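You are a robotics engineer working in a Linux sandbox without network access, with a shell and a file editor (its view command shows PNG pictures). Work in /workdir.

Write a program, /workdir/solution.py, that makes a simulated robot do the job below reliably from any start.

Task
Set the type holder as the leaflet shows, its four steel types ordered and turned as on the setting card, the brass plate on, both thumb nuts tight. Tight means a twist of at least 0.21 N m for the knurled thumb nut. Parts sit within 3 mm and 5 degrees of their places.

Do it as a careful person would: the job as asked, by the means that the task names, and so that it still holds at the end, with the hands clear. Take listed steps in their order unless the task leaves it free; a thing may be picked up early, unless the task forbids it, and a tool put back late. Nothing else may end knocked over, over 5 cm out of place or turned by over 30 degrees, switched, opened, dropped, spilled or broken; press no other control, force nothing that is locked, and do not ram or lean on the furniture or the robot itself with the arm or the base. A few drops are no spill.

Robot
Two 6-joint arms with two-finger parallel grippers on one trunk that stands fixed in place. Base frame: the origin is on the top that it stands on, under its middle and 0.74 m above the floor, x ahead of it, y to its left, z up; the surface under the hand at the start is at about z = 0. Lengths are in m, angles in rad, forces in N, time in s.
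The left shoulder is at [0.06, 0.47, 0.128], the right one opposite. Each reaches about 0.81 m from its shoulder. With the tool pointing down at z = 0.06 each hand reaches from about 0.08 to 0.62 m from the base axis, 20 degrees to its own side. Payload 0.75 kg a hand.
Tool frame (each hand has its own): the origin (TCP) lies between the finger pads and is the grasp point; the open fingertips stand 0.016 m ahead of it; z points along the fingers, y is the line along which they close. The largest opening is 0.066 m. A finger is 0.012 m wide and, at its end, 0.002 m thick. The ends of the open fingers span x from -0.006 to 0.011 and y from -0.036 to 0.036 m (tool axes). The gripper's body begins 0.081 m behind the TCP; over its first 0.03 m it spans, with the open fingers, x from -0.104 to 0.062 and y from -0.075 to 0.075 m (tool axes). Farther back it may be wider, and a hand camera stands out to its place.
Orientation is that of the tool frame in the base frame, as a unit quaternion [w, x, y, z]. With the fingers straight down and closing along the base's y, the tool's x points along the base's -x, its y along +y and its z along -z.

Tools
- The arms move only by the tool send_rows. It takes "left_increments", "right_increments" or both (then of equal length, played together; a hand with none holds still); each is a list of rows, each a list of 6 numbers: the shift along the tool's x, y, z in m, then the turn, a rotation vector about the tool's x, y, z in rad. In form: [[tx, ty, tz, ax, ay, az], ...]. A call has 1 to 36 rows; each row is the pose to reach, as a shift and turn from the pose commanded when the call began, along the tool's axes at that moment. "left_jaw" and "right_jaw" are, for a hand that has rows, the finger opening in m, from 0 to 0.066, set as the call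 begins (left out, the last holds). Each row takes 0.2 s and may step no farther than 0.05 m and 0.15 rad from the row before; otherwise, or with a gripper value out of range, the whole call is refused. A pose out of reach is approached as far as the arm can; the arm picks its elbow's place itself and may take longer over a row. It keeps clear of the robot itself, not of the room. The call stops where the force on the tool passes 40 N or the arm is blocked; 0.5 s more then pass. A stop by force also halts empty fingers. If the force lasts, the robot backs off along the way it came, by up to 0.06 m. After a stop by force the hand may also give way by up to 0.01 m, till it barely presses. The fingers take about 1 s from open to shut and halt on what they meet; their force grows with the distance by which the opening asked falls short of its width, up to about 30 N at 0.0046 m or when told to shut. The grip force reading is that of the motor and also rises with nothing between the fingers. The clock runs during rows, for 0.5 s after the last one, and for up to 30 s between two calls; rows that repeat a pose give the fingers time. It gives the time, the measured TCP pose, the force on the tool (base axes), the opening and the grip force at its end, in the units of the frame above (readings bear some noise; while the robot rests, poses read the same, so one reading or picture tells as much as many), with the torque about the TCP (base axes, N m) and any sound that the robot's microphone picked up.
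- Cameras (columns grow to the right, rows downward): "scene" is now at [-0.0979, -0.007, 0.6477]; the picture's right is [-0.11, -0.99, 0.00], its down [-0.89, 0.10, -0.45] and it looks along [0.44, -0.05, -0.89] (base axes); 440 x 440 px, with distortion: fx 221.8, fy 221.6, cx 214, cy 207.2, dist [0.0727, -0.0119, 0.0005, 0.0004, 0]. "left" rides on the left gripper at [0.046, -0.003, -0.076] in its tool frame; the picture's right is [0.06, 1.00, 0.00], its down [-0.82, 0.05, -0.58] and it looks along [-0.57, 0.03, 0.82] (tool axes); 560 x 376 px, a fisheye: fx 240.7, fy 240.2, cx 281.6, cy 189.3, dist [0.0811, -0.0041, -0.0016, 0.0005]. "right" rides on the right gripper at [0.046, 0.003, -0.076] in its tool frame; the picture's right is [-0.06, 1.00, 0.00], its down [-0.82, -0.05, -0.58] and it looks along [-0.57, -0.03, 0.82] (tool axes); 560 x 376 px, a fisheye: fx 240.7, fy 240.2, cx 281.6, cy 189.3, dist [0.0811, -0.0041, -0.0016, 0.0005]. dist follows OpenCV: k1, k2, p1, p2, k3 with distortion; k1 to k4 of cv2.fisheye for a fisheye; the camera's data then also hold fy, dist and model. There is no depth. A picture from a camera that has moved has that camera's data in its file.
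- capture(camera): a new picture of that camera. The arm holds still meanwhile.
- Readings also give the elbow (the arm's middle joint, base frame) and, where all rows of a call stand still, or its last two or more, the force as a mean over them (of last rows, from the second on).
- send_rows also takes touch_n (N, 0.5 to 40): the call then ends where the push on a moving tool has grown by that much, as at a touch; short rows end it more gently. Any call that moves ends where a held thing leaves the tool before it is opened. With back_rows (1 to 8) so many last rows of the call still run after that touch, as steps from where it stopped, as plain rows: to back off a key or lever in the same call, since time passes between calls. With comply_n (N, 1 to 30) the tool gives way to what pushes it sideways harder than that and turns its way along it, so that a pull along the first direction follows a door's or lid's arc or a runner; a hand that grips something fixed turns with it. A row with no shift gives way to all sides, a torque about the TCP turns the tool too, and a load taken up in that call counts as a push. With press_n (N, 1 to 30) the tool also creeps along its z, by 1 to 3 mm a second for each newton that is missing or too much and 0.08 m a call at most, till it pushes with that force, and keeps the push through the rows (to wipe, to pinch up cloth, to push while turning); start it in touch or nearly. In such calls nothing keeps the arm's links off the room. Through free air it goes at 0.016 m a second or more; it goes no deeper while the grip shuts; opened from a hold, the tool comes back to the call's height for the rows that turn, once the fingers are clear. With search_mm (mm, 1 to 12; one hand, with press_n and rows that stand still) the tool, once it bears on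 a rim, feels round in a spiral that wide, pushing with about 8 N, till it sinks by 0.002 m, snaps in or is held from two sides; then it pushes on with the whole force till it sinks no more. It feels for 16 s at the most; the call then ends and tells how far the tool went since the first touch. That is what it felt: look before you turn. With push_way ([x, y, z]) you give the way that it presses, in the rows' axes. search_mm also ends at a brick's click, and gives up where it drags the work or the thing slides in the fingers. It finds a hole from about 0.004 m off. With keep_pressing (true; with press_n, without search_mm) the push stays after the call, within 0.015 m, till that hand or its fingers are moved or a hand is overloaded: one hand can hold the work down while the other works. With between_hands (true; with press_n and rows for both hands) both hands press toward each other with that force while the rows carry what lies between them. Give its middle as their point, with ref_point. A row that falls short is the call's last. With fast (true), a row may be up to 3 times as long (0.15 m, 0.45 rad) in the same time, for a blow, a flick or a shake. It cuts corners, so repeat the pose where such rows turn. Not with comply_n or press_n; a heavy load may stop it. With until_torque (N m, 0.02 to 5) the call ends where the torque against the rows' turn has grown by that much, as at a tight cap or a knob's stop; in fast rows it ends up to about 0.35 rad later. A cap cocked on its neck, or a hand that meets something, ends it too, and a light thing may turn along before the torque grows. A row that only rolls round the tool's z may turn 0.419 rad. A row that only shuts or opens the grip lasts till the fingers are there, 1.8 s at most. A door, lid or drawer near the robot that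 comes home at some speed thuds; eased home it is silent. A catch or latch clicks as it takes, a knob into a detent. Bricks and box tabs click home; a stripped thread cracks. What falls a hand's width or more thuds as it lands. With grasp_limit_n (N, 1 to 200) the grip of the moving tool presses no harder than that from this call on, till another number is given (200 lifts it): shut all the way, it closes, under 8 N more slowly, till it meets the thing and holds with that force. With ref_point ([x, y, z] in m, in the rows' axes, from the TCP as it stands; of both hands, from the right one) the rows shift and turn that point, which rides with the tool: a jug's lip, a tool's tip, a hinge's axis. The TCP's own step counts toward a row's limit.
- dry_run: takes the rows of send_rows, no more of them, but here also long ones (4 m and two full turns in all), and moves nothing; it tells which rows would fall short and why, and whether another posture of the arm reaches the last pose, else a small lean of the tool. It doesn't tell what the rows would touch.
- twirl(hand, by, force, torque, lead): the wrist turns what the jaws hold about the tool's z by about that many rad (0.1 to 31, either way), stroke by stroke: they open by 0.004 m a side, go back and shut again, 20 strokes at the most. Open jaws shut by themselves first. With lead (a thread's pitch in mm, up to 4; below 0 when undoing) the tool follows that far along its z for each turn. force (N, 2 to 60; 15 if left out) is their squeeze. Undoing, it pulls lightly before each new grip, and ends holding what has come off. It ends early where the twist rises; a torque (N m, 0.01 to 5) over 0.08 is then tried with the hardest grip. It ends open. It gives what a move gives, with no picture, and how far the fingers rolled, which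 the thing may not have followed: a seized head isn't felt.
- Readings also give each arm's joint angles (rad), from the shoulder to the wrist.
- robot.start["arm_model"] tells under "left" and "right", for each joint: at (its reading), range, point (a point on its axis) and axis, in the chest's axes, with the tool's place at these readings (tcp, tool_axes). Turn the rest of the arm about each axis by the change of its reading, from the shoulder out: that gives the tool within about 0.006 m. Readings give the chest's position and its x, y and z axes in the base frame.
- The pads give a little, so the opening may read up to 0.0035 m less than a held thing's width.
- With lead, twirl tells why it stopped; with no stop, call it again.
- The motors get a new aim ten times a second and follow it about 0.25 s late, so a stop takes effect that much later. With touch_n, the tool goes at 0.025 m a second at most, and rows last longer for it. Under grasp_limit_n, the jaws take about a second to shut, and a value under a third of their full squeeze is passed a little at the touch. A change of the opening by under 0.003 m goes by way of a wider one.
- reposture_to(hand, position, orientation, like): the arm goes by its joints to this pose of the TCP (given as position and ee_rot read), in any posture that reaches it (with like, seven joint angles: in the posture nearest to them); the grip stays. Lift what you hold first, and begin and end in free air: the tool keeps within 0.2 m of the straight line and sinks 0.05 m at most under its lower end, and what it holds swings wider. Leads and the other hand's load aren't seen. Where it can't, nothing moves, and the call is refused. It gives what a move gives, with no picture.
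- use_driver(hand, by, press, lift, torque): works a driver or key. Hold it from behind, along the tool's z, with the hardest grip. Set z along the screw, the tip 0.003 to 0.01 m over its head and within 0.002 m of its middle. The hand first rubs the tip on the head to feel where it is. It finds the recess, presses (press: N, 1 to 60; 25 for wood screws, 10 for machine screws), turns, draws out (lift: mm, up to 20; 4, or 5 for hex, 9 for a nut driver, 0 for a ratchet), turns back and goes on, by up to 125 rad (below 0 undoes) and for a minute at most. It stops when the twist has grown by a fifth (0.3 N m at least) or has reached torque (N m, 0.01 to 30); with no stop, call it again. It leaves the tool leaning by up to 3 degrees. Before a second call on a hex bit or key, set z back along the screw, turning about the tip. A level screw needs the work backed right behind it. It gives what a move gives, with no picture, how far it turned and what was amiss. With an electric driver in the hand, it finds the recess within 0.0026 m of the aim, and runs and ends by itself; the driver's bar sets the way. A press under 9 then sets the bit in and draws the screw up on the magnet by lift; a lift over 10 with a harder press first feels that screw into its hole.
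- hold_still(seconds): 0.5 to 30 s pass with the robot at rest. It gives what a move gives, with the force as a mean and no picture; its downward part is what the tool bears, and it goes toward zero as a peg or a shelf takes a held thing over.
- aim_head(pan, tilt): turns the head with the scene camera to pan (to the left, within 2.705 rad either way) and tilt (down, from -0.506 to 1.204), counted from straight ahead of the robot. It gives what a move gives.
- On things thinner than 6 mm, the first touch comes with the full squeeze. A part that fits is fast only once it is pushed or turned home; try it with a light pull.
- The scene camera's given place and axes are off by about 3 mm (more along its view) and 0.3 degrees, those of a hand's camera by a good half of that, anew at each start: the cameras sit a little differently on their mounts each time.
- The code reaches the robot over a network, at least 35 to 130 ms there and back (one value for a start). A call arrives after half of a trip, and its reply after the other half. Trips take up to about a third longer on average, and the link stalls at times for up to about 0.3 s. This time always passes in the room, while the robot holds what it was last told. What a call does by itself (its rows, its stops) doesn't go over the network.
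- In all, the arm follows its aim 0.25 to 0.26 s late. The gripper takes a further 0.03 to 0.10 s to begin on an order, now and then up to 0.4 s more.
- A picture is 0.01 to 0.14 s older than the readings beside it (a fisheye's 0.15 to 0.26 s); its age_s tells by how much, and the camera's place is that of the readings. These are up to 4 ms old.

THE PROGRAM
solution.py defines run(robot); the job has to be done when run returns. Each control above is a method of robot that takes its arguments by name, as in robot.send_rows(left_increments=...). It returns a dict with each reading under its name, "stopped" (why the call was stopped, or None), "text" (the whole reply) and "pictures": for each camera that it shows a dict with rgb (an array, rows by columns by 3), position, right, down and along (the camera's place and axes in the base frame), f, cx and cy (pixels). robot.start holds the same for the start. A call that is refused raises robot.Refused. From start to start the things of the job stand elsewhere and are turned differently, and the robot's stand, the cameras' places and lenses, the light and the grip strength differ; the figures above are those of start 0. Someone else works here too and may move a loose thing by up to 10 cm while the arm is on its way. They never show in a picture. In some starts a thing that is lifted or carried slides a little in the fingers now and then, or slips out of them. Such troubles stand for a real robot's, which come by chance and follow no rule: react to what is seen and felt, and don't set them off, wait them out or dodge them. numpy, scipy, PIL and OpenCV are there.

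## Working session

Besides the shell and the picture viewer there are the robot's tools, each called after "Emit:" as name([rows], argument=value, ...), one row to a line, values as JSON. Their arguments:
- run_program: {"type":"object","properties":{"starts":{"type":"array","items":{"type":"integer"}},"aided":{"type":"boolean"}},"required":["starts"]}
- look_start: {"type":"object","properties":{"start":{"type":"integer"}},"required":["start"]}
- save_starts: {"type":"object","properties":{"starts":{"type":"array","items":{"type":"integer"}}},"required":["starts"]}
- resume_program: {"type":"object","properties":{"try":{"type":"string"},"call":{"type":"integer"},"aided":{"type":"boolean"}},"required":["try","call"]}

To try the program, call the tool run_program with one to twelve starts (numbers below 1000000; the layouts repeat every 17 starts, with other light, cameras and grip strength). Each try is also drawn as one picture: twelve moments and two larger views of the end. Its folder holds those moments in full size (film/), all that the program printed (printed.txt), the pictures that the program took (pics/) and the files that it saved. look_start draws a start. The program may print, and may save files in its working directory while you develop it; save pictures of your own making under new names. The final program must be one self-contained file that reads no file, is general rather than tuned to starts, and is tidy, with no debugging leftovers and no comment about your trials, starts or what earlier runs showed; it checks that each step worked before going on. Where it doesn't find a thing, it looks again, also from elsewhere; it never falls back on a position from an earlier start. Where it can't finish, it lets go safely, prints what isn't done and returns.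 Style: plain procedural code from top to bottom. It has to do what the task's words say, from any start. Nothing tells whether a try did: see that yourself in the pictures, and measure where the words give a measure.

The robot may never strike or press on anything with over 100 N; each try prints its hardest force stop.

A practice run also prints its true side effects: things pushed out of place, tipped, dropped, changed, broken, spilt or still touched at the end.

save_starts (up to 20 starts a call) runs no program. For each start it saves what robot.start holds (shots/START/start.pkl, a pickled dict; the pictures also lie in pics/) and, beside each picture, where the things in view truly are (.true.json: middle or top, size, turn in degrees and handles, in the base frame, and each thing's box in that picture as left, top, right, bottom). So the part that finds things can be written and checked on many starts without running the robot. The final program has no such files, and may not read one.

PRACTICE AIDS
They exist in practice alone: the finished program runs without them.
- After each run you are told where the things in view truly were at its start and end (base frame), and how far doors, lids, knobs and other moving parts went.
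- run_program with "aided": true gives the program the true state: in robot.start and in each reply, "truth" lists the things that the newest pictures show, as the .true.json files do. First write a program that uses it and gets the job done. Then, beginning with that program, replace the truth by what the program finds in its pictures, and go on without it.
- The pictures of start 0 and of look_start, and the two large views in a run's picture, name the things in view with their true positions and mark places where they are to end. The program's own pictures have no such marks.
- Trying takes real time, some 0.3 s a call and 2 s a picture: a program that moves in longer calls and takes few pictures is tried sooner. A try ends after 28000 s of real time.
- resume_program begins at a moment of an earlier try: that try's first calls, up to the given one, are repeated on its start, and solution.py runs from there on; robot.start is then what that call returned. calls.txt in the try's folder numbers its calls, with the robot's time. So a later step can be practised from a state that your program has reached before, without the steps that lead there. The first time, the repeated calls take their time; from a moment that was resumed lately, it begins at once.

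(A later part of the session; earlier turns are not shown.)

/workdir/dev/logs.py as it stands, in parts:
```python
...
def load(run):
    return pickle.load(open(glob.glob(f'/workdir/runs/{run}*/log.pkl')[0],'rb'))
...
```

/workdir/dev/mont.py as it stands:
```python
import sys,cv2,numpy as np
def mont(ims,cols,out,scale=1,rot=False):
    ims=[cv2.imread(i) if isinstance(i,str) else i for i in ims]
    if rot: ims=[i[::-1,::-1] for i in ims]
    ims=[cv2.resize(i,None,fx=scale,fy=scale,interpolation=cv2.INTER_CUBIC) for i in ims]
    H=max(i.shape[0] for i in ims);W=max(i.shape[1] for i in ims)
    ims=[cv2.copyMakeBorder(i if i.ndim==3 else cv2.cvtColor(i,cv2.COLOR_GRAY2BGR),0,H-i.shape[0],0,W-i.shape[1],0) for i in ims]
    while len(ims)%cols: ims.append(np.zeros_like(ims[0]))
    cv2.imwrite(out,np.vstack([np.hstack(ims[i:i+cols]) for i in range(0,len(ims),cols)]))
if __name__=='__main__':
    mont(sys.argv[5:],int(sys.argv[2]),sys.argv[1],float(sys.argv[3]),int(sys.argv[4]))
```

Emit:
run_program(starts=[137,138,139,140,141,142,143,144,145,146,147,148])

```text
start 137: the program ran to its end; ended at 1108 s after 806 calls; force stops 0; side effects: none; picture: runs/037_start137/film.png
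truly, at the start (base frame, m): steel type middle [0.153, 0.047, 0.021], turned 79.0 degrees; steel type middle [0.339, 0.211, 0.021], turned 65.0 degrees; steel type middle [0.285, 0.131, 0.021], turned 165.0 degrees; steel type middle [0.335, 0.096, 0.021], turned -69.0 degrees; brass retaining plate middle [0.212, -0.29, 0.017], turned -91.0 degrees; knurled thumb nut middle [0.336, -0.046, 0.008], turned 18.0 degrees; knurled thumb nut middle [0.29, -0.38, 0.008], turned -18.0 degrees; type holder leaflet middle [0.539, -0.273, 0.133], turned -83.0 degrees; setting card middle [0.468, 0.126, 0.089], turned -97.0 degrees
truly, at the end (base frame, m): steel type middle [0.248, -0.069, 0.045], turned -90.0 degrees; steel type middle [0.248, -0.043, 0.045], turned -90.0 degrees; steel type middle [0.248, -0.017, 0.045], turned -90.0 degrees; steel type middle [0.248, 0.009, 0.045], turned -90.0 degrees; brass retaining plate middle [0.249, -0.029, 0.053], turned -90.0 degrees; knurled thumb nut middle [0.248, -0.115, 0.064], turned -9.0 degrees; knurled thumb nut middle [0.248, 0.055, 0.064], turned -104.0 degrees; type holder leaflet middle [0.539, -0.273, 0.133], turned -83.0 degrees
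The nut is tight: it bore 0.23 N m.
Trouble: the right arm was stopped on its way (stopped in row 2 (right hand): the held thing left the tool; the commanded pose is now the measured one).
Trouble: the nut lies upside down.
The nut is tight: it bore 0.33 N m.
Done.

start 138: the program ran to its end; ended at 898 s after 645 calls; force stops 0; side effects: none; picture: runs/037_start138/film.png
truly, at the start (base frame, m): steel type middle [0.157, 0.091, 0.021], turned -68.0 degrees; steel type middle [0.348, 0.159, 0.021], turned -179.0 degrees; steel type middle [0.085, 0.223, 0.021], turned 44.0 degrees; steel type middle [0.274, 0.516, 0.021], turned 60.0 degrees; brass retaining plate middle [0.213, -0.14, 0.017], turned -90.0 degrees; knurled thumb nut middle [0.131, -0.14, 0.008], turned -102.0 degrees; knurled thumb nut middle [0.273, -0.186, 0.008], turned -81.0 degrees; type holder leaflet middle [0.462, -0.129, 0.133], turned -99.0 degrees; setting card middle [0.538, 0.3, 0.089], turned -91.0 degrees
truly, at the end (base frame, m): steel type middle [0.248, 0.081, 0.045], turned -90.0 degrees; steel type middle [0.248, 0.107, 0.045], turned -90.0 degrees; steel type middle [0.248, 0.133, 0.045], turned -90.0 degrees; steel type middle [0.248, 0.159, 0.045], turned -90.0 degrees; brass retaining plate middle [0.248, 0.12, 0.053], turned -90.0 degrees; knurled thumb nut middle [0.248, 0.035, 0.064], turned -130.0 degrees; knurled thumb nut middle [0.248, 0.205, 0.064], turned -128.0 degrees; setting card middle [0.538, 0.3, 0.089], turned -91.0 degrees
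The nut is tight: it bore 0.33 N m.
Trouble: the nut is not where it was.
The nut is tight: it bore 0.36 N m.
Done.

start 139: the program ran to its end; ended at 857 s after 586 calls; force stops 0; side effects: none; picture: runs/037_start139/film.png
truly, at the start (base frame, m): steel type middle [0.34, 0.423, 0.021], turned -147.0 degrees; steel type middle [0.127, 0.008, 0.021], turned -97.0 degrees; steel type middle [0.345, 0.313, 0.021], turned 132.0 degrees; steel type middle [0.299, 0.225, 0.021], turned -5.0 degrees; brass retaining plate middle [0.163, -0.19, 0.017], turned -90.0 degrees; knurled thumb nut middle [0.37, 0.128, 0.008], turned -130.0 degrees; knurled thumb nut middle [0.085, -0.233, 0.008], turned 109.0 degrees; type holder leaflet middle [0.46, -0.129, 0.133], turned -86.0 degrees; setting card middle [0.491, 0.354, 0.089], turned -109.0 degrees
truly, at the end (base frame, m): steel type middle [0.198, 0.031, 0.045], turned -90.0 degrees; steel type middle [0.198, 0.057, 0.045], turned -90.0 degrees; steel type middle [0.198, 0.083, 0.045], turned -90.0 degrees; steel type middle [0.198, 0.109, 0.045], turned -90.0 degrees; brass retaining plate middle [0.198, 0.069, 0.053], turned -90.0 degrees; knurled thumb nut middle [0.198, -0.015, 0.064], turned -157.0 degrees; knurled thumb nut middle [0.198, 0.155, 0.064], turned 56.0 degrees; setting card middle [0.491, 0.354, 0.089], turned -109.0 degrees
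The nut is tight: it bore 0.24 N m.
The nut is tight: it bore 0.29 N m.
Done.

start 140: the program ran to its end; ended at 1885 s after 1566 calls; force stops 2, the hardest at 47 N; side effects: none; picture: runs/037_start140/film.png
truly, at the start (base frame, m): steel type middle [0.375, 0.341, 0.021], turned -168.0 degrees; steel type middle [0.408, 0.425, 0.021], turned 59.0 degrees; steel type middle [0.219, 0.036, 0.021], turned 43.0 degrees; steel type middle [0.143, 0.196, 0.021], turned 68.0 degrees; brass retaining plate middle [0.263, -0.19, 0.017], turned -90.0 degrees; knurled thumb nut middle [0.385, -0.082, 0.008], turned 67.0 degrees; knurled thumb nut middle [0.339, -0.22, 0.008], turned 41.0 degrees; type holder leaflet middle [0.573, -0.188, 0.133], turned -96.0 degrees; setting card middle [0.571, 0.345, 0.089], turned -77.0 degrees
truly, at the end (base frame, m): steel type middle [0.298, 0.031, 0.045], turned -90.0 degrees; steel type middle [0.298, 0.057, 0.045], turned -90.0 degrees; steel type middle [0.298, 0.083, 0.045], turned -90.0 degrees; steel type middle [0.298, 0.109, 0.045], turned -90.0 degrees; brass retaining plate middle [0.298, 0.069, 0.053], turned -90.0 degrees; knurled thumb nut middle [0.298, -0.015, 0.064], turned 15.0 degrees; knurled thumb nut middle [0.298, 0.155, 0.064], turned 110.0 degrees; setting card middle [0.575, 0.345, 0.089], turned -78.0 degrees
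Trouble: the left arm was stopped on its way (stopped in row 3 (left hand): the held thing left the tool; the commanded pose is now the measured one).
Trouble: the left arm was stopped on its way (stopped in row 2 (left hand): the held thing left the tool; the commanded pose is now the measured one).
Trouble: the 4 has slipped out of the fingers.
Trouble: the left arm was stopped on its way (stopped in row 13 (left hand): the held thing left the tool; the commanded pose is now the measured one).
Trouble: the left arm was stopped on its way (stopped in row 3 (left hand): the held thing left the tool; the commanded pose is now the measured one).
Trouble: the 4 has slipped out of the fingers.
Trouble: no hand can grip the fallen.
Trouble: the left arm was stopped on its way (stopped in row 3 (left hand): the force on the tool passed its limit at 40 N (the readings are from after the stop); the commanded pose is now the measured one).
Trouble: the left arm was stopped on its way (stopped in row 3 (left hand): the held thing left the tool; the commanded pose is now the measured one).
Trouble: the 7 has slipped out of the fingers.
The nut is tight: it bore 0.30 N m.
Trouble: the nut is not where it was.
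The nut is tight: it bore 0.27 N m.
Done.

start 141: the program ran to its end; ended at 908 s after 633 calls; force stops 0; side effects: none; picture: runs/037_start141/film.png
truly, at the start (base frame, m): steel type middle [0.224, -0.028, 0.021], turned 68.0 degrees; steel type middle [0.191, -0.11, 0.021], turned 168.0 degrees; steel type middle [0.228, -0.091, 0.021], turned -114.0 degrees; steel type middle [0.219, 0.087, 0.021], turned -123.0 degrees; brass retaining plate middle [0.063, -0.29, 0.017], turned -90.0 degrees; knurled thumb nut middle [-0.059, -0.275, 0.008], turned 164.0 degrees; knurled thumb nut middle [0.162, -0.368, 0.008], turned 128.0 degrees; type holder leaflet middle [0.387, -0.341, 0.133], turned -97.0 degrees; setting card middle [0.351, 0.145, 0.089], turned -82.0 degrees
truly, at the end (base frame, m): steel type middle [0.098, -0.069, 0.045], turned -90.0 degrees; steel type middle [0.098, -0.043, 0.045], turned -90.0 degrees; steel type middle [0.098, -0.017, 0.045], turned -90.0 degrees; steel type middle [0.098, 0.009, 0.045], turned -90.0 degrees; brass retaining plate middle [0.097, -0.031, 0.053], turned -90.0 degrees; knurled thumb nut middle [0.098, -0.115, 0.064], turned 102.0 degrees; knurled thumb nut middle [0.098, 0.055, 0.064], turned 96.0 degrees; type holder leaflet middle [0.387, -0.341, 0.133], turned -97.0 degrees; setting card middle [0.351, 0.145, 0.089], turned -82.0 degrees
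The nut is tight: it bore 0.34 N m.
Trouble: the right arm was stopped on its way (stopped in row 12 (right hand): the held thing left the tool; the commanded pose is now the measured one).
The nut is tight: it bore 0.35 N m.
Done.

start 142: the program ran to its end; ended at 1038 s after 712 calls; force stops 0; side effects: none; picture: runs/037_start142/film.png
truly, at the start (base frame, m): steel type middle [0.205, 0.236, 0.021], turned 130.0 degrees; steel type middle [0.188, 0.02, 0.021], turned 79.0 degrees; steel type middle [0.465, 0.154, 0.021], turned 68.0 degrees; steel type middle [0.1, -0.001, 0.021], turned 83.0 degrees; brass retaining plate middle [0.263, -0.29, 0.017], turned -90.0 degrees; knurled thumb nut middle [0.371, -0.231, 0.008], turned 62.0 degrees; knurled thumb nut middle [0.316, -0.175, 0.008], turned -150.0 degrees; type holder leaflet middle [0.583, -0.274, 0.133], turned -90.0 degrees; setting card middle [0.64, 0.193, 0.089], turned -91.0 degrees
truly, at the end (base frame, m): steel type middle [0.298, -0.069, 0.045], turned -90.0 degrees; steel type middle [0.298, -0.043, 0.045], turned -90.0 degrees; steel type middle [0.298, -0.017, 0.045], turned -90.0 degrees; steel type middle [0.298, 0.009, 0.045], turned -90.0 degrees; brass retaining plate middle [0.298, -0.029, 0.053], turned -90.0 degrees; knurled thumb nut middle [0.298, 0.055, 0.064], turned 98.0 degrees; knurled thumb nut middle [0.298, -0.115, 0.064], turned 154.0 degrees
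The nut is tight: it bore 0.25 N m.
Trouble: the nut is not tight on the plate.
The nut is tight: it bore 0.23 N m.
Done.

start 143: the program ran to its end; ended at 919 s after 586 calls; force stops 0; side effects: none; picture: runs/037_start143/film.png
truly, at the start (base frame, m): steel type middle [0.409, 0.195, 0.021], turned 87.0 degrees; steel type middle [0.38, -0.013, 0.021], turned 76.0 degrees; steel type middle [0.292, 0.331, 0.021], turned 59.0 degrees; steel type middle [0.371, 0.102, 0.021], turned -16.0 degrees; brass retaining plate middle [0.26, -0.289, 0.017], turned -87.0 degrees; knurled thumb nut middle [0.223, -0.112, 0.008], turned 15.0 degrees; knurled thumb nut middle [0.424, -0.193, 0.008], turned 55.0 degrees; setting card middle [0.569, 0.258, 0.089], turned -94.0 degrees; type holder leaflet middle [0.581, -0.29, 0.133], turned -84.0 degrees
truly, at the end (base frame, m): steel type middle [0.298, -0.069, 0.045], turned -90.0 degrees; steel type middle [0.298, -0.043, 0.045], turned -90.0 degrees; steel type middle [0.298, -0.017, 0.045], turned -90.0 degrees; steel type middle [0.298, 0.009, 0.045], turned -90.0 degrees; brass retaining plate middle [0.298, -0.029, 0.053], turned -90.0 degrees; knurled thumb nut middle [0.298, -0.115, 0.064], turned 16.0 degrees; knurled thumb nut middle [0.298, 0.055, 0.064], turned 48.0 degrees; type holder leaflet middle [0.581, -0.29, 0.133], turned -84.0 degrees
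The nut is tight: it bore 0.33 N m.
The nut is tight: it bore 0.31 N m.
Done.

start 144: the program ran to its end; ended at 912 s after 632 calls; force stops 0; side effects: none; picture: runs/037_start144/film.png
truly, at the start (base frame, m): steel type middle [0.171, 0.266, 0.021], turned 135.0 degrees; steel type middle [0.216, 0.2, 0.021], turned -110.0 degrees; steel type middle [0.209, -0.045, 0.021], turned 161.0 degrees; steel type middle [0.137, 0.346, 0.009], turned -106.0 degrees; brass retaining plate middle [0.064, -0.24, 0.017], turned -89.0 degrees; knurled thumb nut middle [0.178, 0.15, 0.008], turned 49.0 degrees; knurled thumb nut middle [0.242, -0.158, 0.008], turned 16.0 degrees; type holder leaflet middle [0.43, -0.166, 0.133], turned -92.0 degrees; setting card middle [0.357, 0.254, 0.089], turned -99.0 degrees
truly, at the end (base frame, m): steel type middle [0.098, -0.019, 0.045], turned -90.0 degrees; steel type middle [0.098, 0.007, 0.045], turned -90.0 degrees; steel type middle [0.098, 0.033, 0.045], turned -90.0 degrees; steel type middle [0.098, 0.059, 0.045], turned -90.0 degrees; brass retaining plate middle [0.099, 0.02, 0.053], turned -90.0 degrees; knurled thumb nut middle [0.098, 0.105, 0.064], turned -13.0 degrees; knurled thumb nut middle [0.098, -0.065, 0.064], turned 18.0 degrees; setting card middle [0.357, 0.254, 0.089], turned -99.0 degrees; type holder leaflet middle [0.43, -0.166, 0.133], turned -92.0 degrees
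The nut is tight: it bore 0.31 N m.
The nut is tight: it bore 0.33 N m.
Done.

start 145: the program ran to its end; ended at 1273 s after 965 calls; force stops 0; side effects: none; picture: runs/037_start145/film.png
truly, at the start (base frame, m): steel type middle [0.168, 0.045, 0.021], turned 96.0 degrees; steel type middle [0.329, 0.076, 0.021], turned 94.0 degrees; steel type middle [0.384, 0.236, 0.021], turned 6.0 degrees; steel type middle [0.263, 0.353, 0.021], turned 21.0 degrees; brass retaining plate middle [0.213, -0.29, 0.017], turned -90.0 degrees; knurled thumb nut middle [0.074, -0.046, 0.008], turned -96.0 degrees; knurled thumb nut middle [0.064, -0.265, 0.008], turned -142.0 degrees; type holder leaflet middle [0.472, -0.241, 0.133], turned -103.0 degrees; setting card middle [0.518, 0.241, 0.089], turned -105.0 degrees
truly, at the end (base frame, m): steel type middle [0.248, -0.069, 0.045], turned -90.0 degrees; steel type middle [0.248, -0.043, 0.045], turned -90.0 degrees; steel type middle [0.248, -0.017, 0.045], turned -90.0 degrees; steel type middle [0.248, 0.009, 0.045], turned -90.0 degrees; brass retaining plate middle [0.248, -0.03, 0.053], turned -91.0 degrees; knurled thumb nut middle [0.248, 0.055, 0.064], turned 112.0 degrees; knurled thumb nut middle [0.248, -0.115, 0.064], turned 165.0 degrees; type holder leaflet middle [0.472, -0.241, 0.133], turned -103.0 degrees; setting card middle [0.518, 0.241, 0.089], turned -105.0 degrees
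Trouble: the left arm was stopped on its way (stopped in row 4 (left hand): the held thing left the tool; the commanded pose is now the measured one).
Trouble: the right arm was stopped on its way (stopped in row 3 (right hand): the held thing left the tool; the commanded pose is now the measured one).
Trouble: the nut lies upside down.
The nut is tight: it bore 0.28 N m.
Trouble: the nut does not sit in its place.
Trouble: the nut is not tight on the plate.
The nut is tight: it bore 0.23 N m.
Done.

start 146: the program ran to its end; ended at 310 s after 291 calls; force stops 0; side effects: none; picture: runs/037_start146/film.png
truly, at the start (base frame, m): steel type middle [0.365, 0.126, 0.021], turned -141.0 degrees; steel type middle [0.353, 0.041, 0.021], turned 162.0 degrees; steel type middle [0.038, 0.265, 0.021], turned -13.0 degrees; steel type middle [0.327, 0.236, 0.021], turned -142.0 degrees; brass retaining plate middle [0.213, -0.24, 0.017], turned -90.0 degrees; knurled thumb nut middle [0.361, -0.008, 0.008], turned 132.0 degrees; knurled thumb nut middle [0.277, -0.179, 0.008], turned -153.0 degrees; type holder leaflet middle [0.478, -0.265, 0.133], turned -89.0 degrees; setting card middle [0.59, 0.14, 0.089], turned -86.0 degrees
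truly, at the end (base frame, m): steel type middle [0.248, -0.019, 0.045], turned -90.0 degrees; steel type middle [0.248, 0.007, 0.045], turned -90.0 degrees; steel type middle [0.248, 0.033, 0.045], turned -90.0 degrees; steel type middle [0.248, 0.059, 0.045], turned -90.0 degrees; brass retaining plate middle [0.187, 0.001, 0.003], turned -91.0 degrees; knurled thumb nut middle [0.361, -0.008, 0.008], turned 132.0 degrees; knurled thumb nut middle [0.277, -0.179, 0.008], turned -153.0 degrees; type holder leaflet middle [0.478, -0.265, 0.133], turned -89.0 degrees
Trouble: the 3 has slipped out of the fingers.
Trouble: the right arm was stopped on its way (stopped in row 8 (right hand): the held thing left the tool; the commanded pose is now the measured one).
Trouble: no hand can grip the plate.
Trouble: no hand can grip the plate.
Trouble: no hand can grip the plate.
Trouble: no hand can grip the plate.
Trouble: no hand can grip the plate.
Trouble: no hand can grip the plate.
Trouble: no hand can grip the plate.
Trouble: no hand can grip the plate.
Trouble: no hand can grip the plate.
Trouble: no hand can grip the plate.
Trouble: no hand can grip the plate.
Trouble: no hand can grip the plate.
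Trouble: no hand can grip the plate.
Not done: putting the plate on, screwing the right nut on tight, screwing the left nut on tight.

start 147: the program ran to its end; ended at 1017 s after 712 calls; force stops 0; side effects: none; picture: runs/037_start147/film.png
truly, at the start (base frame, m): steel type middle [0.269, 0.332, 0.021], turned 80.0 degrees; steel type middle [0.247, 0.055, 0.021], turned 89.0 degrees; steel type middle [0.001, 0.27, 0.021], turned 180.0 degrees; steel type middle [0.069, 0.189, 0.021], turned -15.0 degrees; brass retaining plate middle [0.113, -0.19, 0.017], turned -90.0 degrees; knurled thumb nut middle [0.178, -0.236, 0.008], turned 150.0 degrees; knurled thumb nut middle [0.279, -0.254, 0.008], turned -56.0 degrees; type holder leaflet middle [0.46, -0.128, 0.133], turned -83.0 degrees; setting card middle [0.4, 0.274, 0.089], turned -82.0 degrees
truly, at the end (base frame, m): steel type middle [0.148, 0.031, 0.045], turned -90.0 degrees; steel type middle [0.148, 0.057, 0.045], turned -90.0 degrees; steel type middle [0.148, 0.083, 0.045], turned -90.0 degrees; steel type middle [0.148, 0.109, 0.045], turned -90.0 degrees; brass retaining plate middle [0.148, 0.071, 0.053], turned -90.0 degrees; knurled thumb nut middle [0.148, -0.015, 0.064], turned 112.0 degrees; knurled thumb nut middle [0.148, 0.155, 0.064], turned -114.0 degrees; setting card middle [0.4, 0.274, 0.089], turned -82.0 degrees
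Trouble: the K has slipped out of the fingers.
Trouble: the plate has slipped out of the fingers.
Trouble: the right arm was stopped on its way (stopped in row 3 (right hand): the held thing left the tool; the commanded pose is now the measured one).
The nut is tight: it bore 0.33 N m.
Trouble: the nut is not where it was.
The nut is tight: it bore 0.35 N m.
Done.

start 148: the program ran to its end; ended at 1068 s after 815 calls; force stops 0; side effects: none; picture: runs/037_start148/film.png
truly, at the start (base frame, m): steel type middle [0.386, 0.083, 0.021], turned -16.0 degrees; steel type middle [0.273, 0.223, 0.009], turned 110.0 degrees; steel type middle [0.306, 0.217, 0.021], turned -178.0 degrees; steel type middle [0.357, 0.397, 0.021], turned 35.0 degrees; brass retaining plate middle [0.213, -0.19, 0.017], turned -90.0 degrees; knurled thumb nut middle [0.345, 0.149, 0.008], turned -118.0 degrees; knurled thumb nut middle [0.33, -0.035, 0.008], turned -155.0 degrees; type holder leaflet middle [0.546, -0.12, 0.133], turned -92.0 degrees; setting card middle [0.557, 0.318, 0.089], turned -79.0 degrees
truly, at the end (base frame, m): steel type middle [0.248, 0.031, 0.045], turned -90.0 degrees; steel type middle [0.248, 0.057, 0.045], turned -90.0 degrees; steel type middle [0.248, 0.083, 0.045], turned -90.0 degrees; steel type middle [0.248, 0.109, 0.045], turned -90.0 degrees; brass retaining plate middle [0.248, 0.069, 0.053], turned -90.0 degrees; knurled thumb nut middle [0.248, 0.155, 0.064], turned -149.0 degrees; knurled thumb nut middle [0.248, -0.015, 0.064], turned 116.0 degrees; setting card middle [0.557, 0.318, 0.089], turned -79.0 degrees
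Trouble: something lies where the fallen is to be put down.
Trouble: something lies where the fallen is to be put down.
Trouble: the fingers did not close on the fallen.
The nut is tight: it bore 0.35 N m.
The nut is tight: it bore 0.34 N m.
Done.
```

View /workdir/runs/037_start146/film.png

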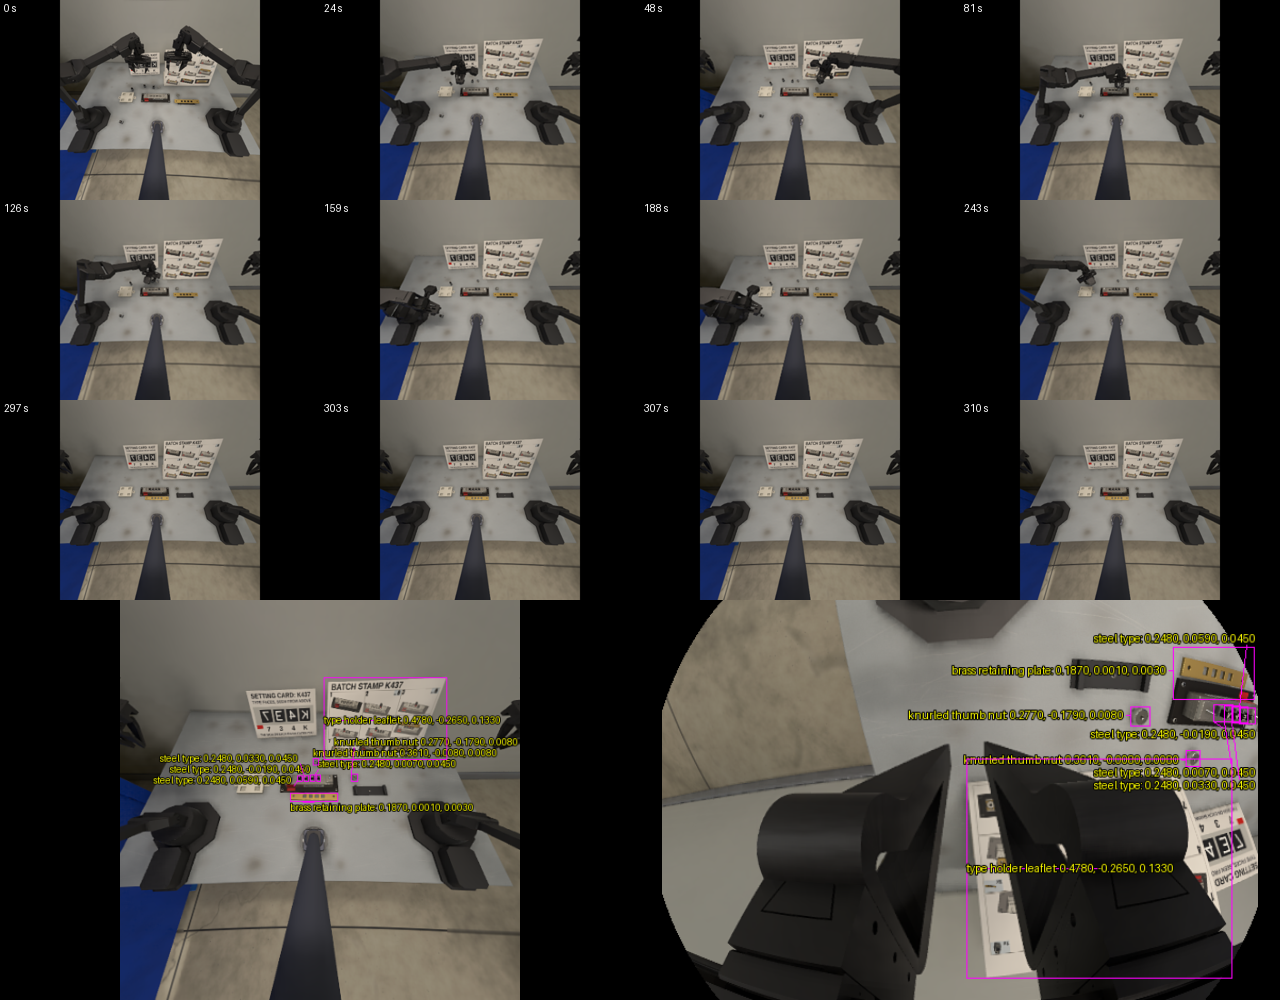

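```bash
cd /workdir; ls runs/037_start140; head -5 runs/037_start140/calls.txt | cut -c1-300; grep -n -i "force\|left the tool" runs/037_start140/calls.txt | cut -c1-260 | head -20; cat dev/look.py; cat dev/x_dropplate.py; cat dev/png.py
```

```text
calls.txt
film
film.png
pics
printed.txt
solution.py
1 0.2 s dry_run
2 3.0 s send_rows
3 3.1 s dry_run
4 6.1 s send_rows
5 7.2 s aim_head
"""python3 dev/look.py RUN capture_call... : montage of the pictures taken at these calls of the notes."""
import sys,os,glob,cv2,numpy as np
sys.path.insert(0,'/workdir/dev')
from mont import mont
run=sys.argv[1]; d='/workdir/runs/'+run
caps=[int(l.split()[0]) for l in open(d+'/calls.txt') if 'capture' in l]
files=[f for f in sorted(glob.glob(d+'/pics/*.png'),key=lambda f:int(os.path.basename(f).split('_')[0])) if not os.path.basename(f).startswith('000')]
ims=[]
for a in sys.argv[2:]:
    k=max(i for i,c in enumerate(caps) if c<=int(a)); f=files[k]; im=cv2.imread(f); im=(255*(im/255.)**0.75).astype(np.uint8)
    im=cv2.resize(im[110:310,70:370],None,fx=1.866,fy=1.866,interpolation=cv2.INTER_CUBIC) if 'scene' in f else im[::-1,::-1].copy()
    cv2.putText(im,'%d %s'%(caps[k],os.path.basename(f)[:-4]),(5,18),0,0.6,(0,0,255),2); ims.append(im)
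mont(ims,2 if len(ims)<5 else 3,'/workdir/v/a.png',1 if len(ims)<5 else 0.8)

def _run(robot):
    cv2.setNumThreads(1)
    state.update(robot=robot, reply=robot.start, fixed=[], things=[], done=[], unfound=0, tried=[])
    for hand in HANDS:
        set_up_arm(hand)
        set_up_camera(hand)
    persist(prepare)
    rng = np.random.default_rng(int(1e6 * abs(robot.start["left_position"][0])))
    out = []
    for k in range(3):
        try:
            state["tried"] = []
            thing = loose("plate")[0]
            flip = np.pi * (abs(wrap(yaw_of(thing["pose"]) - yaw_of(state["holder"]))) > np.pi / 2)
            thing["pose"] = thing["pose"] @ upright(0, 0, 0, flip)
            seat = state["holder"] @ frame((0, 0, PAD_TOP))
            hand, _ = take(thing, [seat])
            s = rng.uniform(0.15, 1.0)
            at = s * seat[:3, 3] + (1 - s) * state["plate"][:3, 3] + (rng.uniform(-0.015, 0.015), 0, 0)
            goal = tool_for(hand, frame(at, seat[:3, :3]))
            goal[2, 3] = 0.14
            travel(hand, goal)
            state[hand]["held"] = None
            set_jaw(hand, 0.05)
            park(hand)
            r = robot.capture(camera="scene")
            t = [t for t in r["truth"] if "plate" in t["name"]] if isinstance(r["truth"], list) else [t for t in r["truth"]["things"] if "plate" in t["name"]]
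            rel = np.array(t[0]["centre"]) - state["holder"][:3, 3]
            print("s %.2f rel %d %d %d yaw %s tilt %s" % (s, *(1e3 * rel), t[0]["yaw"], t[0].get("tilt")))
            v = scene_view(0, 1.1)
            out.append(dict(truth=t[0], view={k: v[k] for k in ('rgb','mask','camera','model','dist','f','fy','cx','cy')}))
            if t[0].get("tilt", 0) > 1 or t[0]["centre"][2] > 0.005:
                break
            find_plate(v)
        except Trouble as t:
            print("T", t)
            break
    pickle.dump((out, {k: v for k, v in state.items() if k != "robot"}), open("drop.pkl", "wb"))
"""Views from the saved pictures of a try (no log needed)."""
exec(open('/workdir/dev/lib.py').read())
import pickle,glob
class _R: pass
def begin(start):
    r=_R(); r.start=pickle.load(open('/workdir/shots/%d/start.pkl'%(start%17),'rb'))
    state.clear(); state.update(robot=r,reply=dict(r.start),fixed=[],things=[],done=[],unfound=0)
    for h in HANDS: set_up_arm(h); set_up_camera(h)
    state['fixed']=robot_solids()
def picture(run,name):
    p=json.load(open('/workdir/runs/%s/pics/%s.json'%(run,name))); p['rgb']=cv2.imread('/workdir/runs/%s/pics/%s.png'%(run,name))[:,:,::-1].copy(); return p
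def hview(run,name,jaw=0.05):
    hand=name.split('_')[1]; p=picture(run,name); tool=camera_of(p)@inverse(state[hand]['given_mount']); q=solve(hand,tool)
    a=np.zeros(7); a[JOINTS]=q; state['reply'][hand+'_joint angles']=a; state['reply'][hand+'_grip_width']=jaw
    return hand_view(hand,p)
def calib(run,name):
    hand=name.split('_')[1]; holder=state['holder']; doubt=state[hand]['doubt']
    state['reply'][hand+'_grip_width']=0.05; state[hand]['mount_score']=0.3; measure_mount(hand,picture(run,name)); view=hview(run,name)
    guesses = [holder @ upright(0, 0, z, yaw) for yaw in np.arange(-0.1, 0.11, 0.05) for z in (-0.008, 0, 0.008)]
    seen = sighting(view, SHAPES["holder"], sweep(view, SHAPES["holder"], guesses, 0.036, 0.003, 4), FIXED, holder, (12, 8, 6, 4, 3, 2, 2))
    learn(view, seen); state[hand]["doubt"] = doubt; learn(view, sighting(view, SHAPES["holder"], [holder], FIXED, holder)); return seen['score']
def fixtures(run):
    global scene_view
    names=sorted((os.path.basename(f)[:-4] for f in glob.glob('/workdir/runs/%s/pics/*.png'%run)),key=lambda n:int(n.split('_')[0]))
    first=[n for n in names if 'scene' in n and not n.startswith('000')][0]
    scene_view=lambda *a:sview(run,first)
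    find_fixtures()
    for h in HANDS: print(h,calib(run,[n for n in names if h in n and not n.startswith('000')][0]))
    return names
def sview(run,name):
    p=picture(run,name)
    arms = [corners_of([(-0.15, 0.12, y - 0.06, y + 0.06, 0, 0.45)]) for y in (state[hand]["point"][0][1] for hand in HANDS)]
    return blanked(view_of(p, camera_of(p)), arms)
def layout(n):
    begin(n); T=truth_of(n); state.update(holder=T['holder'],tray=shifted(T['holder'],(0,0.25,0)),rest=levelled(T['plate'],0),tried=[])
    state['card'],state['leaflet']=T['card']@frame((-0.062,0,0)),T['leaflet']@frame((-0.088,0,0))
    state['fixed']+=[sheet_solid(k,state[k]) for k in SHEETS]+[(state['holder'],SHAPES['holder']['boxes']),(state['tray'],SHAPES['tray']['boxes']),(state['rest'],REST)]
    state['things']=[dict(name='plate',pose=T['plate'])]
    return T
```

```bash
cd /workdir && ls runs/037_start140/pics | grep png | sort -n | tr '\n' ' ' | cut -c1-3000; echo; cat runs/037_start140/pics/000_left.json | head -c 600; echo; awk '{print $4}' runs/037_start140/calls.txt | sort | uniq -c; grep -v "dry_run\|send_rows$\|capture$" runs/037_start140/calls.txt | head -30
```

```text
000_left.png 000_right.png 000_scene.png 008_scene.png 012_right.png 018_left.png 023_left.png 027_left.png 032_left.png 038_left.png 045_right.png 052_left.png 056_left.png 060_scene.png 063_left.png 067_left.png 070_left.png 074_left.png 077_left.png 081_left.png 084_left.png 088_left.png 091_left.png 095_left.png 099_left.png 105_right.png 110_right.png 128_left.png 133_left.png 136_left.png 142_left.png 147_left.png 154_left.png 157_left.png 174_left.png 178_left.png 181_left.png 189_scene.png 193_left.png 209_left.png 213_left.png 216_left.png 224_scene.png 228_left.png 245_left.png 250_left.png 256_left.png 262_left.png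 272_left.png 290_left.png 294_left.png 305_scene.png 309_left.png 341_left.png 346_left.png 353_left.png 361_scene.png 365_left.png 400_left.png 404_left.png 408_left.png 414_left.png 452_left.png 456_left.png 460_left.png 469_scene.png 473_left.png 504_left.png 510_left.png 515_left.png 520_left.png 531_left.png 555_left.png 559_left.png 571_scene.png 575_right.png 579_right.png 584_left.png 587_left.png 590_left.png 594_left.png 597_left.png 600_left.png 603_left.png 606_left.png 609_left.png 615_right.png 620_left.png 625_right.png 628_right.png 634_left.png 637_left.png 642_right.png 647_left.png 653_right.png 656_right.png 661_left.png 664_left.png 669_right.png 674_left.png 678_left.png 683_left.png 686_scene.png 689_left.png 692_left.png 695_left.png 698_left.png 701_left.png 704_left.png 707_left.png 710_left.png 713_left.png 716_left.png 720_left.png 723_left.png 726_left.png 729_left.png 734_right.png 738_right.png 743_left.png 749_right.png 752_right.png 757_left.png 760_left.png 765_right.png 771_left.png 776_right.png 779_right.png 784_left.png 788_left.png 804_left.png 812_left.png 818_left.png 827_left.png 859_left.png 865_left.png 871_left.png 876_left.png 913_right.png 918_right.png 926_right.png 931_right.png 944_left.png 964_right.png 969_right.png 977_right.png 982_right.png 986_right.png 992_right.png 995_right.png 1014_left.png 1018_left.png 1021_left.png 1026_left.png 1030_left.png 1036_left.png 1039_left.png 1056_left.png 1062_left.png 1067_left.png 1074_scene.png 1078_left.png 1093_left.png 1097_left.png 1107_scene.png 1111_left.png 1129_left.png 1133_left.png 1138_left.png 1143_left.png 1152_left.png 1170_left.png 1174_left.png 1179_left.png 1185_left.png 1189_left.png 1195_left.png 1198_left.png 1216_right.png 1220_right.png 1225_right.png 1230_right.png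 1234_right.png 1241_right.png 1244_right.png 1260_right.png 1265_right.png 1268_right.png 1273_right.png 1277_right.png 1283_right.png 1286_right.png 1294_right.png 1396_right.png 1422_right.png 1427_scene.png 1431_right.png 1455_right.png 1459_right.png 1464_right.png 1469_right.png 1492_left.png 1497_left.png 1501_left.png 1506_left.png 1511_left.png 1517_left.png 1520_left.png 1528_left.png 1626_left.png 

{"position": [0.2633, 0.1688, 0.314], "right": [-0.0534, 0.9984, 0.0172], "down": [0.8251, 0.0345, 0.564], "along": [0.5625, 0.0443, -0.8256], "f": 240.7, "cx": 281.6, "cy": 189.3, "fy": 240.2, "dist": [0.0811, -0.0041, -0.0016, 0.0005], "model": "fisheye", "age_s": 0.199}
      1 aim_head
    207 capture
    568 dry_run
      1 hold_still
    789 send_rows
5 7.2 s aim_head
6 8.3 s hold_still
```

View /workdir/runs/037_start140/film.png

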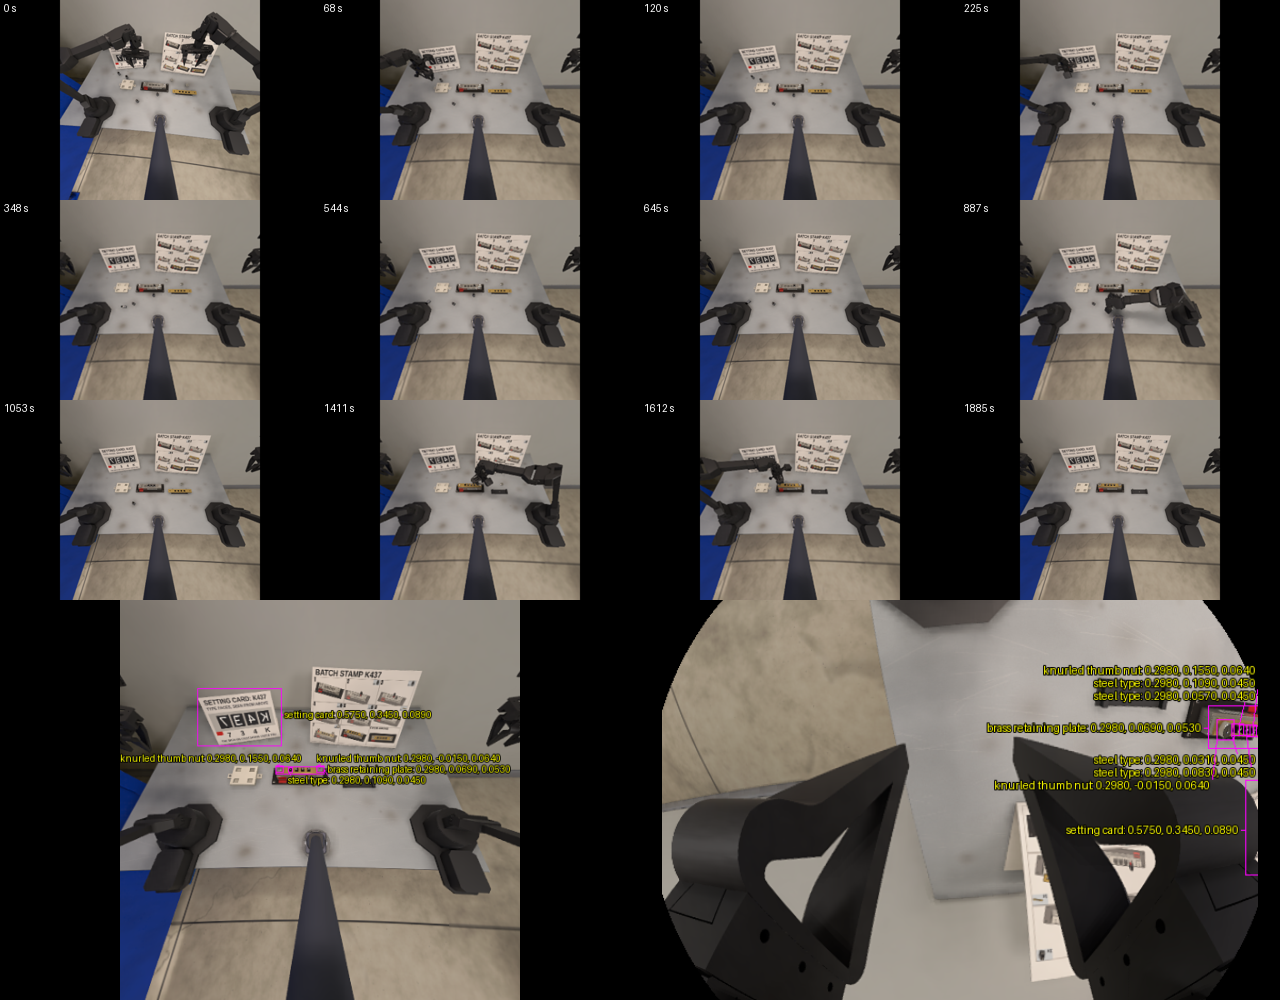

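```bash
cd /workdir && python3 - <<'E'
import cv2,sys,json
sys.path.insert(0,'dev')
from mont import mont
ims=[]
for n in "555_left 559_left 571_scene 784_left 788_left 804_left 812_left 818_left 827_left 859_left 865_left 871_left".split():
    im=cv2.imread(f'runs/037_start140/pics/{n}.png'); p=json.load(open(f'runs/037_start140/pics/{n}.json')); print(n,p['position'],p['along'])
    im=cv2.resize(im[110:310,70:370],(560,376)) if 'scene' in n else im[::-1,::-1].copy()
    cv2.putText(im,n,(5,18),0,0.6,(0,0,255),2); ims.append(im)
mont(ims,3,'v/a.png',0.85)
E
```

```text
555_left [0.141, 0.3962, 0.149] [0.3878, -0.3947, -0.8329]
559_left [0.142, 0.3964, 0.1075] [0.3992, -0.401, -0.8245]
571_scene [-0.0964, -0.0, 0.6469] [0.4527, -0.0002, -0.8917]
784_left [0.144, 0.3138, 0.2614] [0.2424, -0.4583, -0.8551]
788_left [0.1268, 0.4187, 0.195] [0.4127, -0.3139, -0.855]
804_left [0.1534, 0.4047, 0.1402] [0.1745, -0.1576, -0.9719]
812_left [0.1532, 0.4081, 0.1036] [0.1899, -0.1548, -0.9695]
818_left [0.1573, 0.4113, 0.1459] [0.2089, -0.1617, -0.9645]
827_left [0.1679, 0.3689, 0.1443] [0.1627, -0.1908, -0.968]
859_left [0.1675, 0.3702, 0.1434] [0.1559, -0.1754, -0.9721]
865_left [0.1755, 0.3639, 0.1054] [0.176, -0.1811, -0.9676]
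871_left [0.1758, 0.3632, 0.1405] [0.1526, -0.1667, -0.9742]
```

View /workdir/v/a.png

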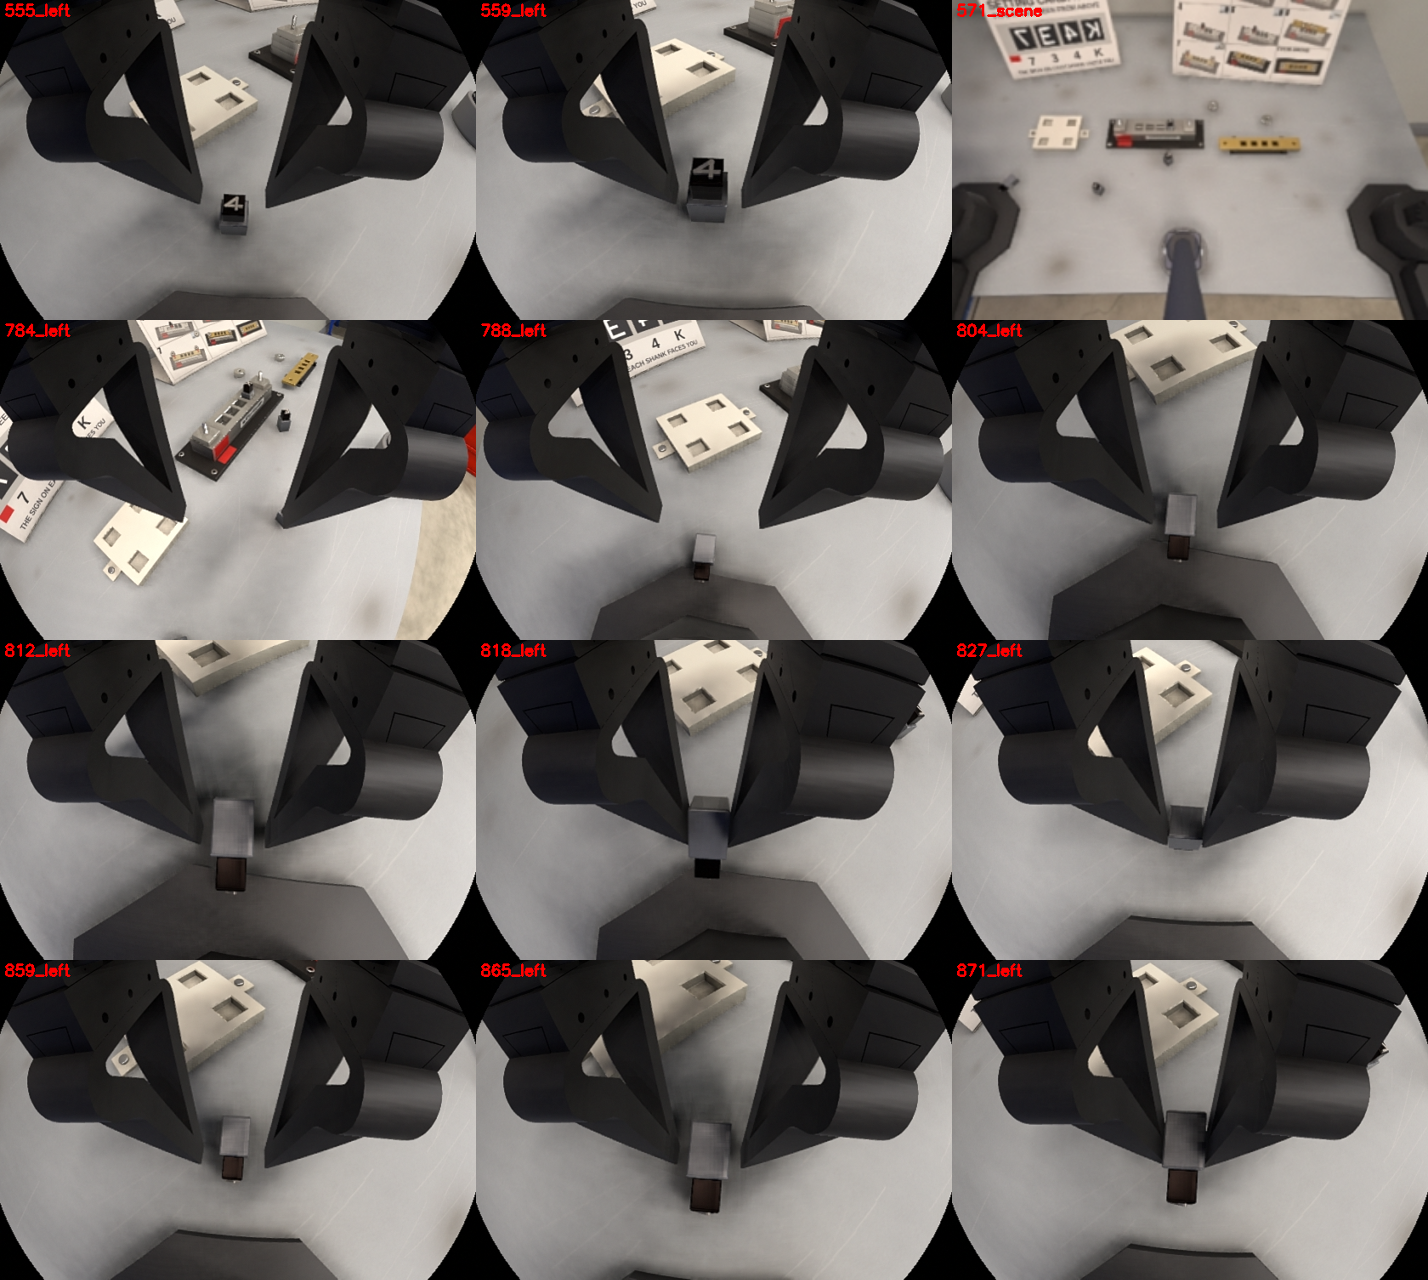

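```bash
cd /workdir && python3 - <<'E'
import pickle,glob,numpy as np,cv2,sys
sys.path.insert(0,'dev')
from mont import mont
ims=[]
for f in sorted(glob.glob('data/dropplate*.pkl')):
    out,st=pickle.load(open(f,'rb'))
    for o in out:
        t=o['truth']; print(f,np.round((np.array(t['centre'])-st['holder'][:3,3])*1e3),{k:v for k,v in t.items() if k in('yaw','tilt')})
print(t)
E
cat dev/x_force.py; grep -l "plate has slipped\|the plate" runs/*/printed.txt | head -30
```

```text
data/dropplate0.pkl [ -87. -121.   11.] {'yaw': -76.0, 'tilt': 4}
data/dropplate1.pkl [ -94. -133.    3.] {'yaw': -98.0, 'tilt': 0}
data/dropplate1.pkl [-95. -24.   3.] {'yaw': -92.0, 'tilt': 0}
data/dropplate10.pkl [-123. -106.    3.] {'yaw': -85.0, 'tilt': 180}
data/dropplate3.pkl [-114.  -70.    3.] {'yaw': -81.0, 'tilt': 180}
data/dropplate4.pkl [-123. -200.    5.] {'yaw': -60.0, 'tilt': 1}
data/dropplate4.pkl [ 69. -18.   3.] {'yaw': -98.0, 'tilt': 180}
data/dropplate5.pkl [ -75. -130.   11.] {'yaw': -59.0, 'tilt': 175}
data/dropplate8.pkl [  -8. -176.    5.] {'yaw': -38.0, 'tilt': 6}
{'name': 'brass retaining plate', 'centre': [0.086, -0.153, 0.005], 'size': [0.2, 0.032, 0.006], 'yaw': -38.0, 'tilt': 6, 'foot_top_z': [0.0, 0.009]}

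_fit_in = fit_in
def fit_in(hand, seat, depth):
    """Practice only: lets each part fall once over a fixture."""
    thing = state[hand]["held"]
    if "rng" not in state:
        state.update(rng=np.random.default_rng(int(1e6 * abs(state["robot"].start["left_position"][0]))), dropped=set())
    rng, key = state["rng"], (thing["name"], thing.get("stud"))
    if key not in state["dropped"] and (thing["name"] in ("plate", "nut") or rng.random() < 0.6):
        state["dropped"].add(key)
        for _ in range(8):
            if thing["name"] == "plate":
                s = rng.uniform(0.15, 0.8)
                at = s * seat[:3, 3] + (1 - s) * state["rest"][:3, 3] + (rng.uniform(-0.015, 0.015), 0, 0)
            else:
                name = rng.choice(["holder", "tray" if hand == "left" else "rest" if thing["name"] == "nut" else "holder"])
                half = dict(holder=(0.02, 0.09), tray=(0.04, 0.045), rest=(0.015, 0.05))[name]
                at = apply(state[name], (*(rng.uniform(-1, 1, 2) * half), 0))
            goal = tool_for(hand, frame(at, seat[:3, :3]))
            goal[2, 3] = 0.14
            route = free_route(hand, goal)
            if route:
                follow(hand, route)
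                set_jaw(hand, 0.05)
                state[hand]["held"] = None
                note("FORCED drop", thing["name"], name if thing["name"] != "plate" else s, at * 1e3)
                raise Trouble("forced drop")
    _fit_in(hand, seat, depth)

def tighten(nut):
    pass
runs/018_start35/printed.txt
runs/018_start39/printed.txt
runs/018_start40/printed.txt
runs/018_start41/printed.txt
runs/018_start42/printed.txt
runs/018_start46/printed.txt
runs/018_start48/printed.txt
runs/019_start45/printed.txt
runs/019_start48/printed.txt
runs/019_start57/printed.txt
runs/019_start59/printed.txt
runs/019_start63/printed.txt
runs/019_start64/printed.txt
runs/021_start102/printed.txt
runs/021_start109/printed.txt
runs/021_start57/printed.txt
runs/027_start0/printed.txt
runs/027_start1/printed.txt
runs/027_start3/printed.txt
runs/027_start4/printed.txt
runs/027_start5/printed.txt
runs/031_start0/printed.txt
runs/031_start1/printed.txt
runs/031_start3/printed.txt
runs/031_start4/printed.txt
runs/031_start5/printed.txt
runs/031_start6/printed.txt
runs/037_start142/printed.txt
runs/037_start145/printed.txt
runs/037_start146/printed.txt
```

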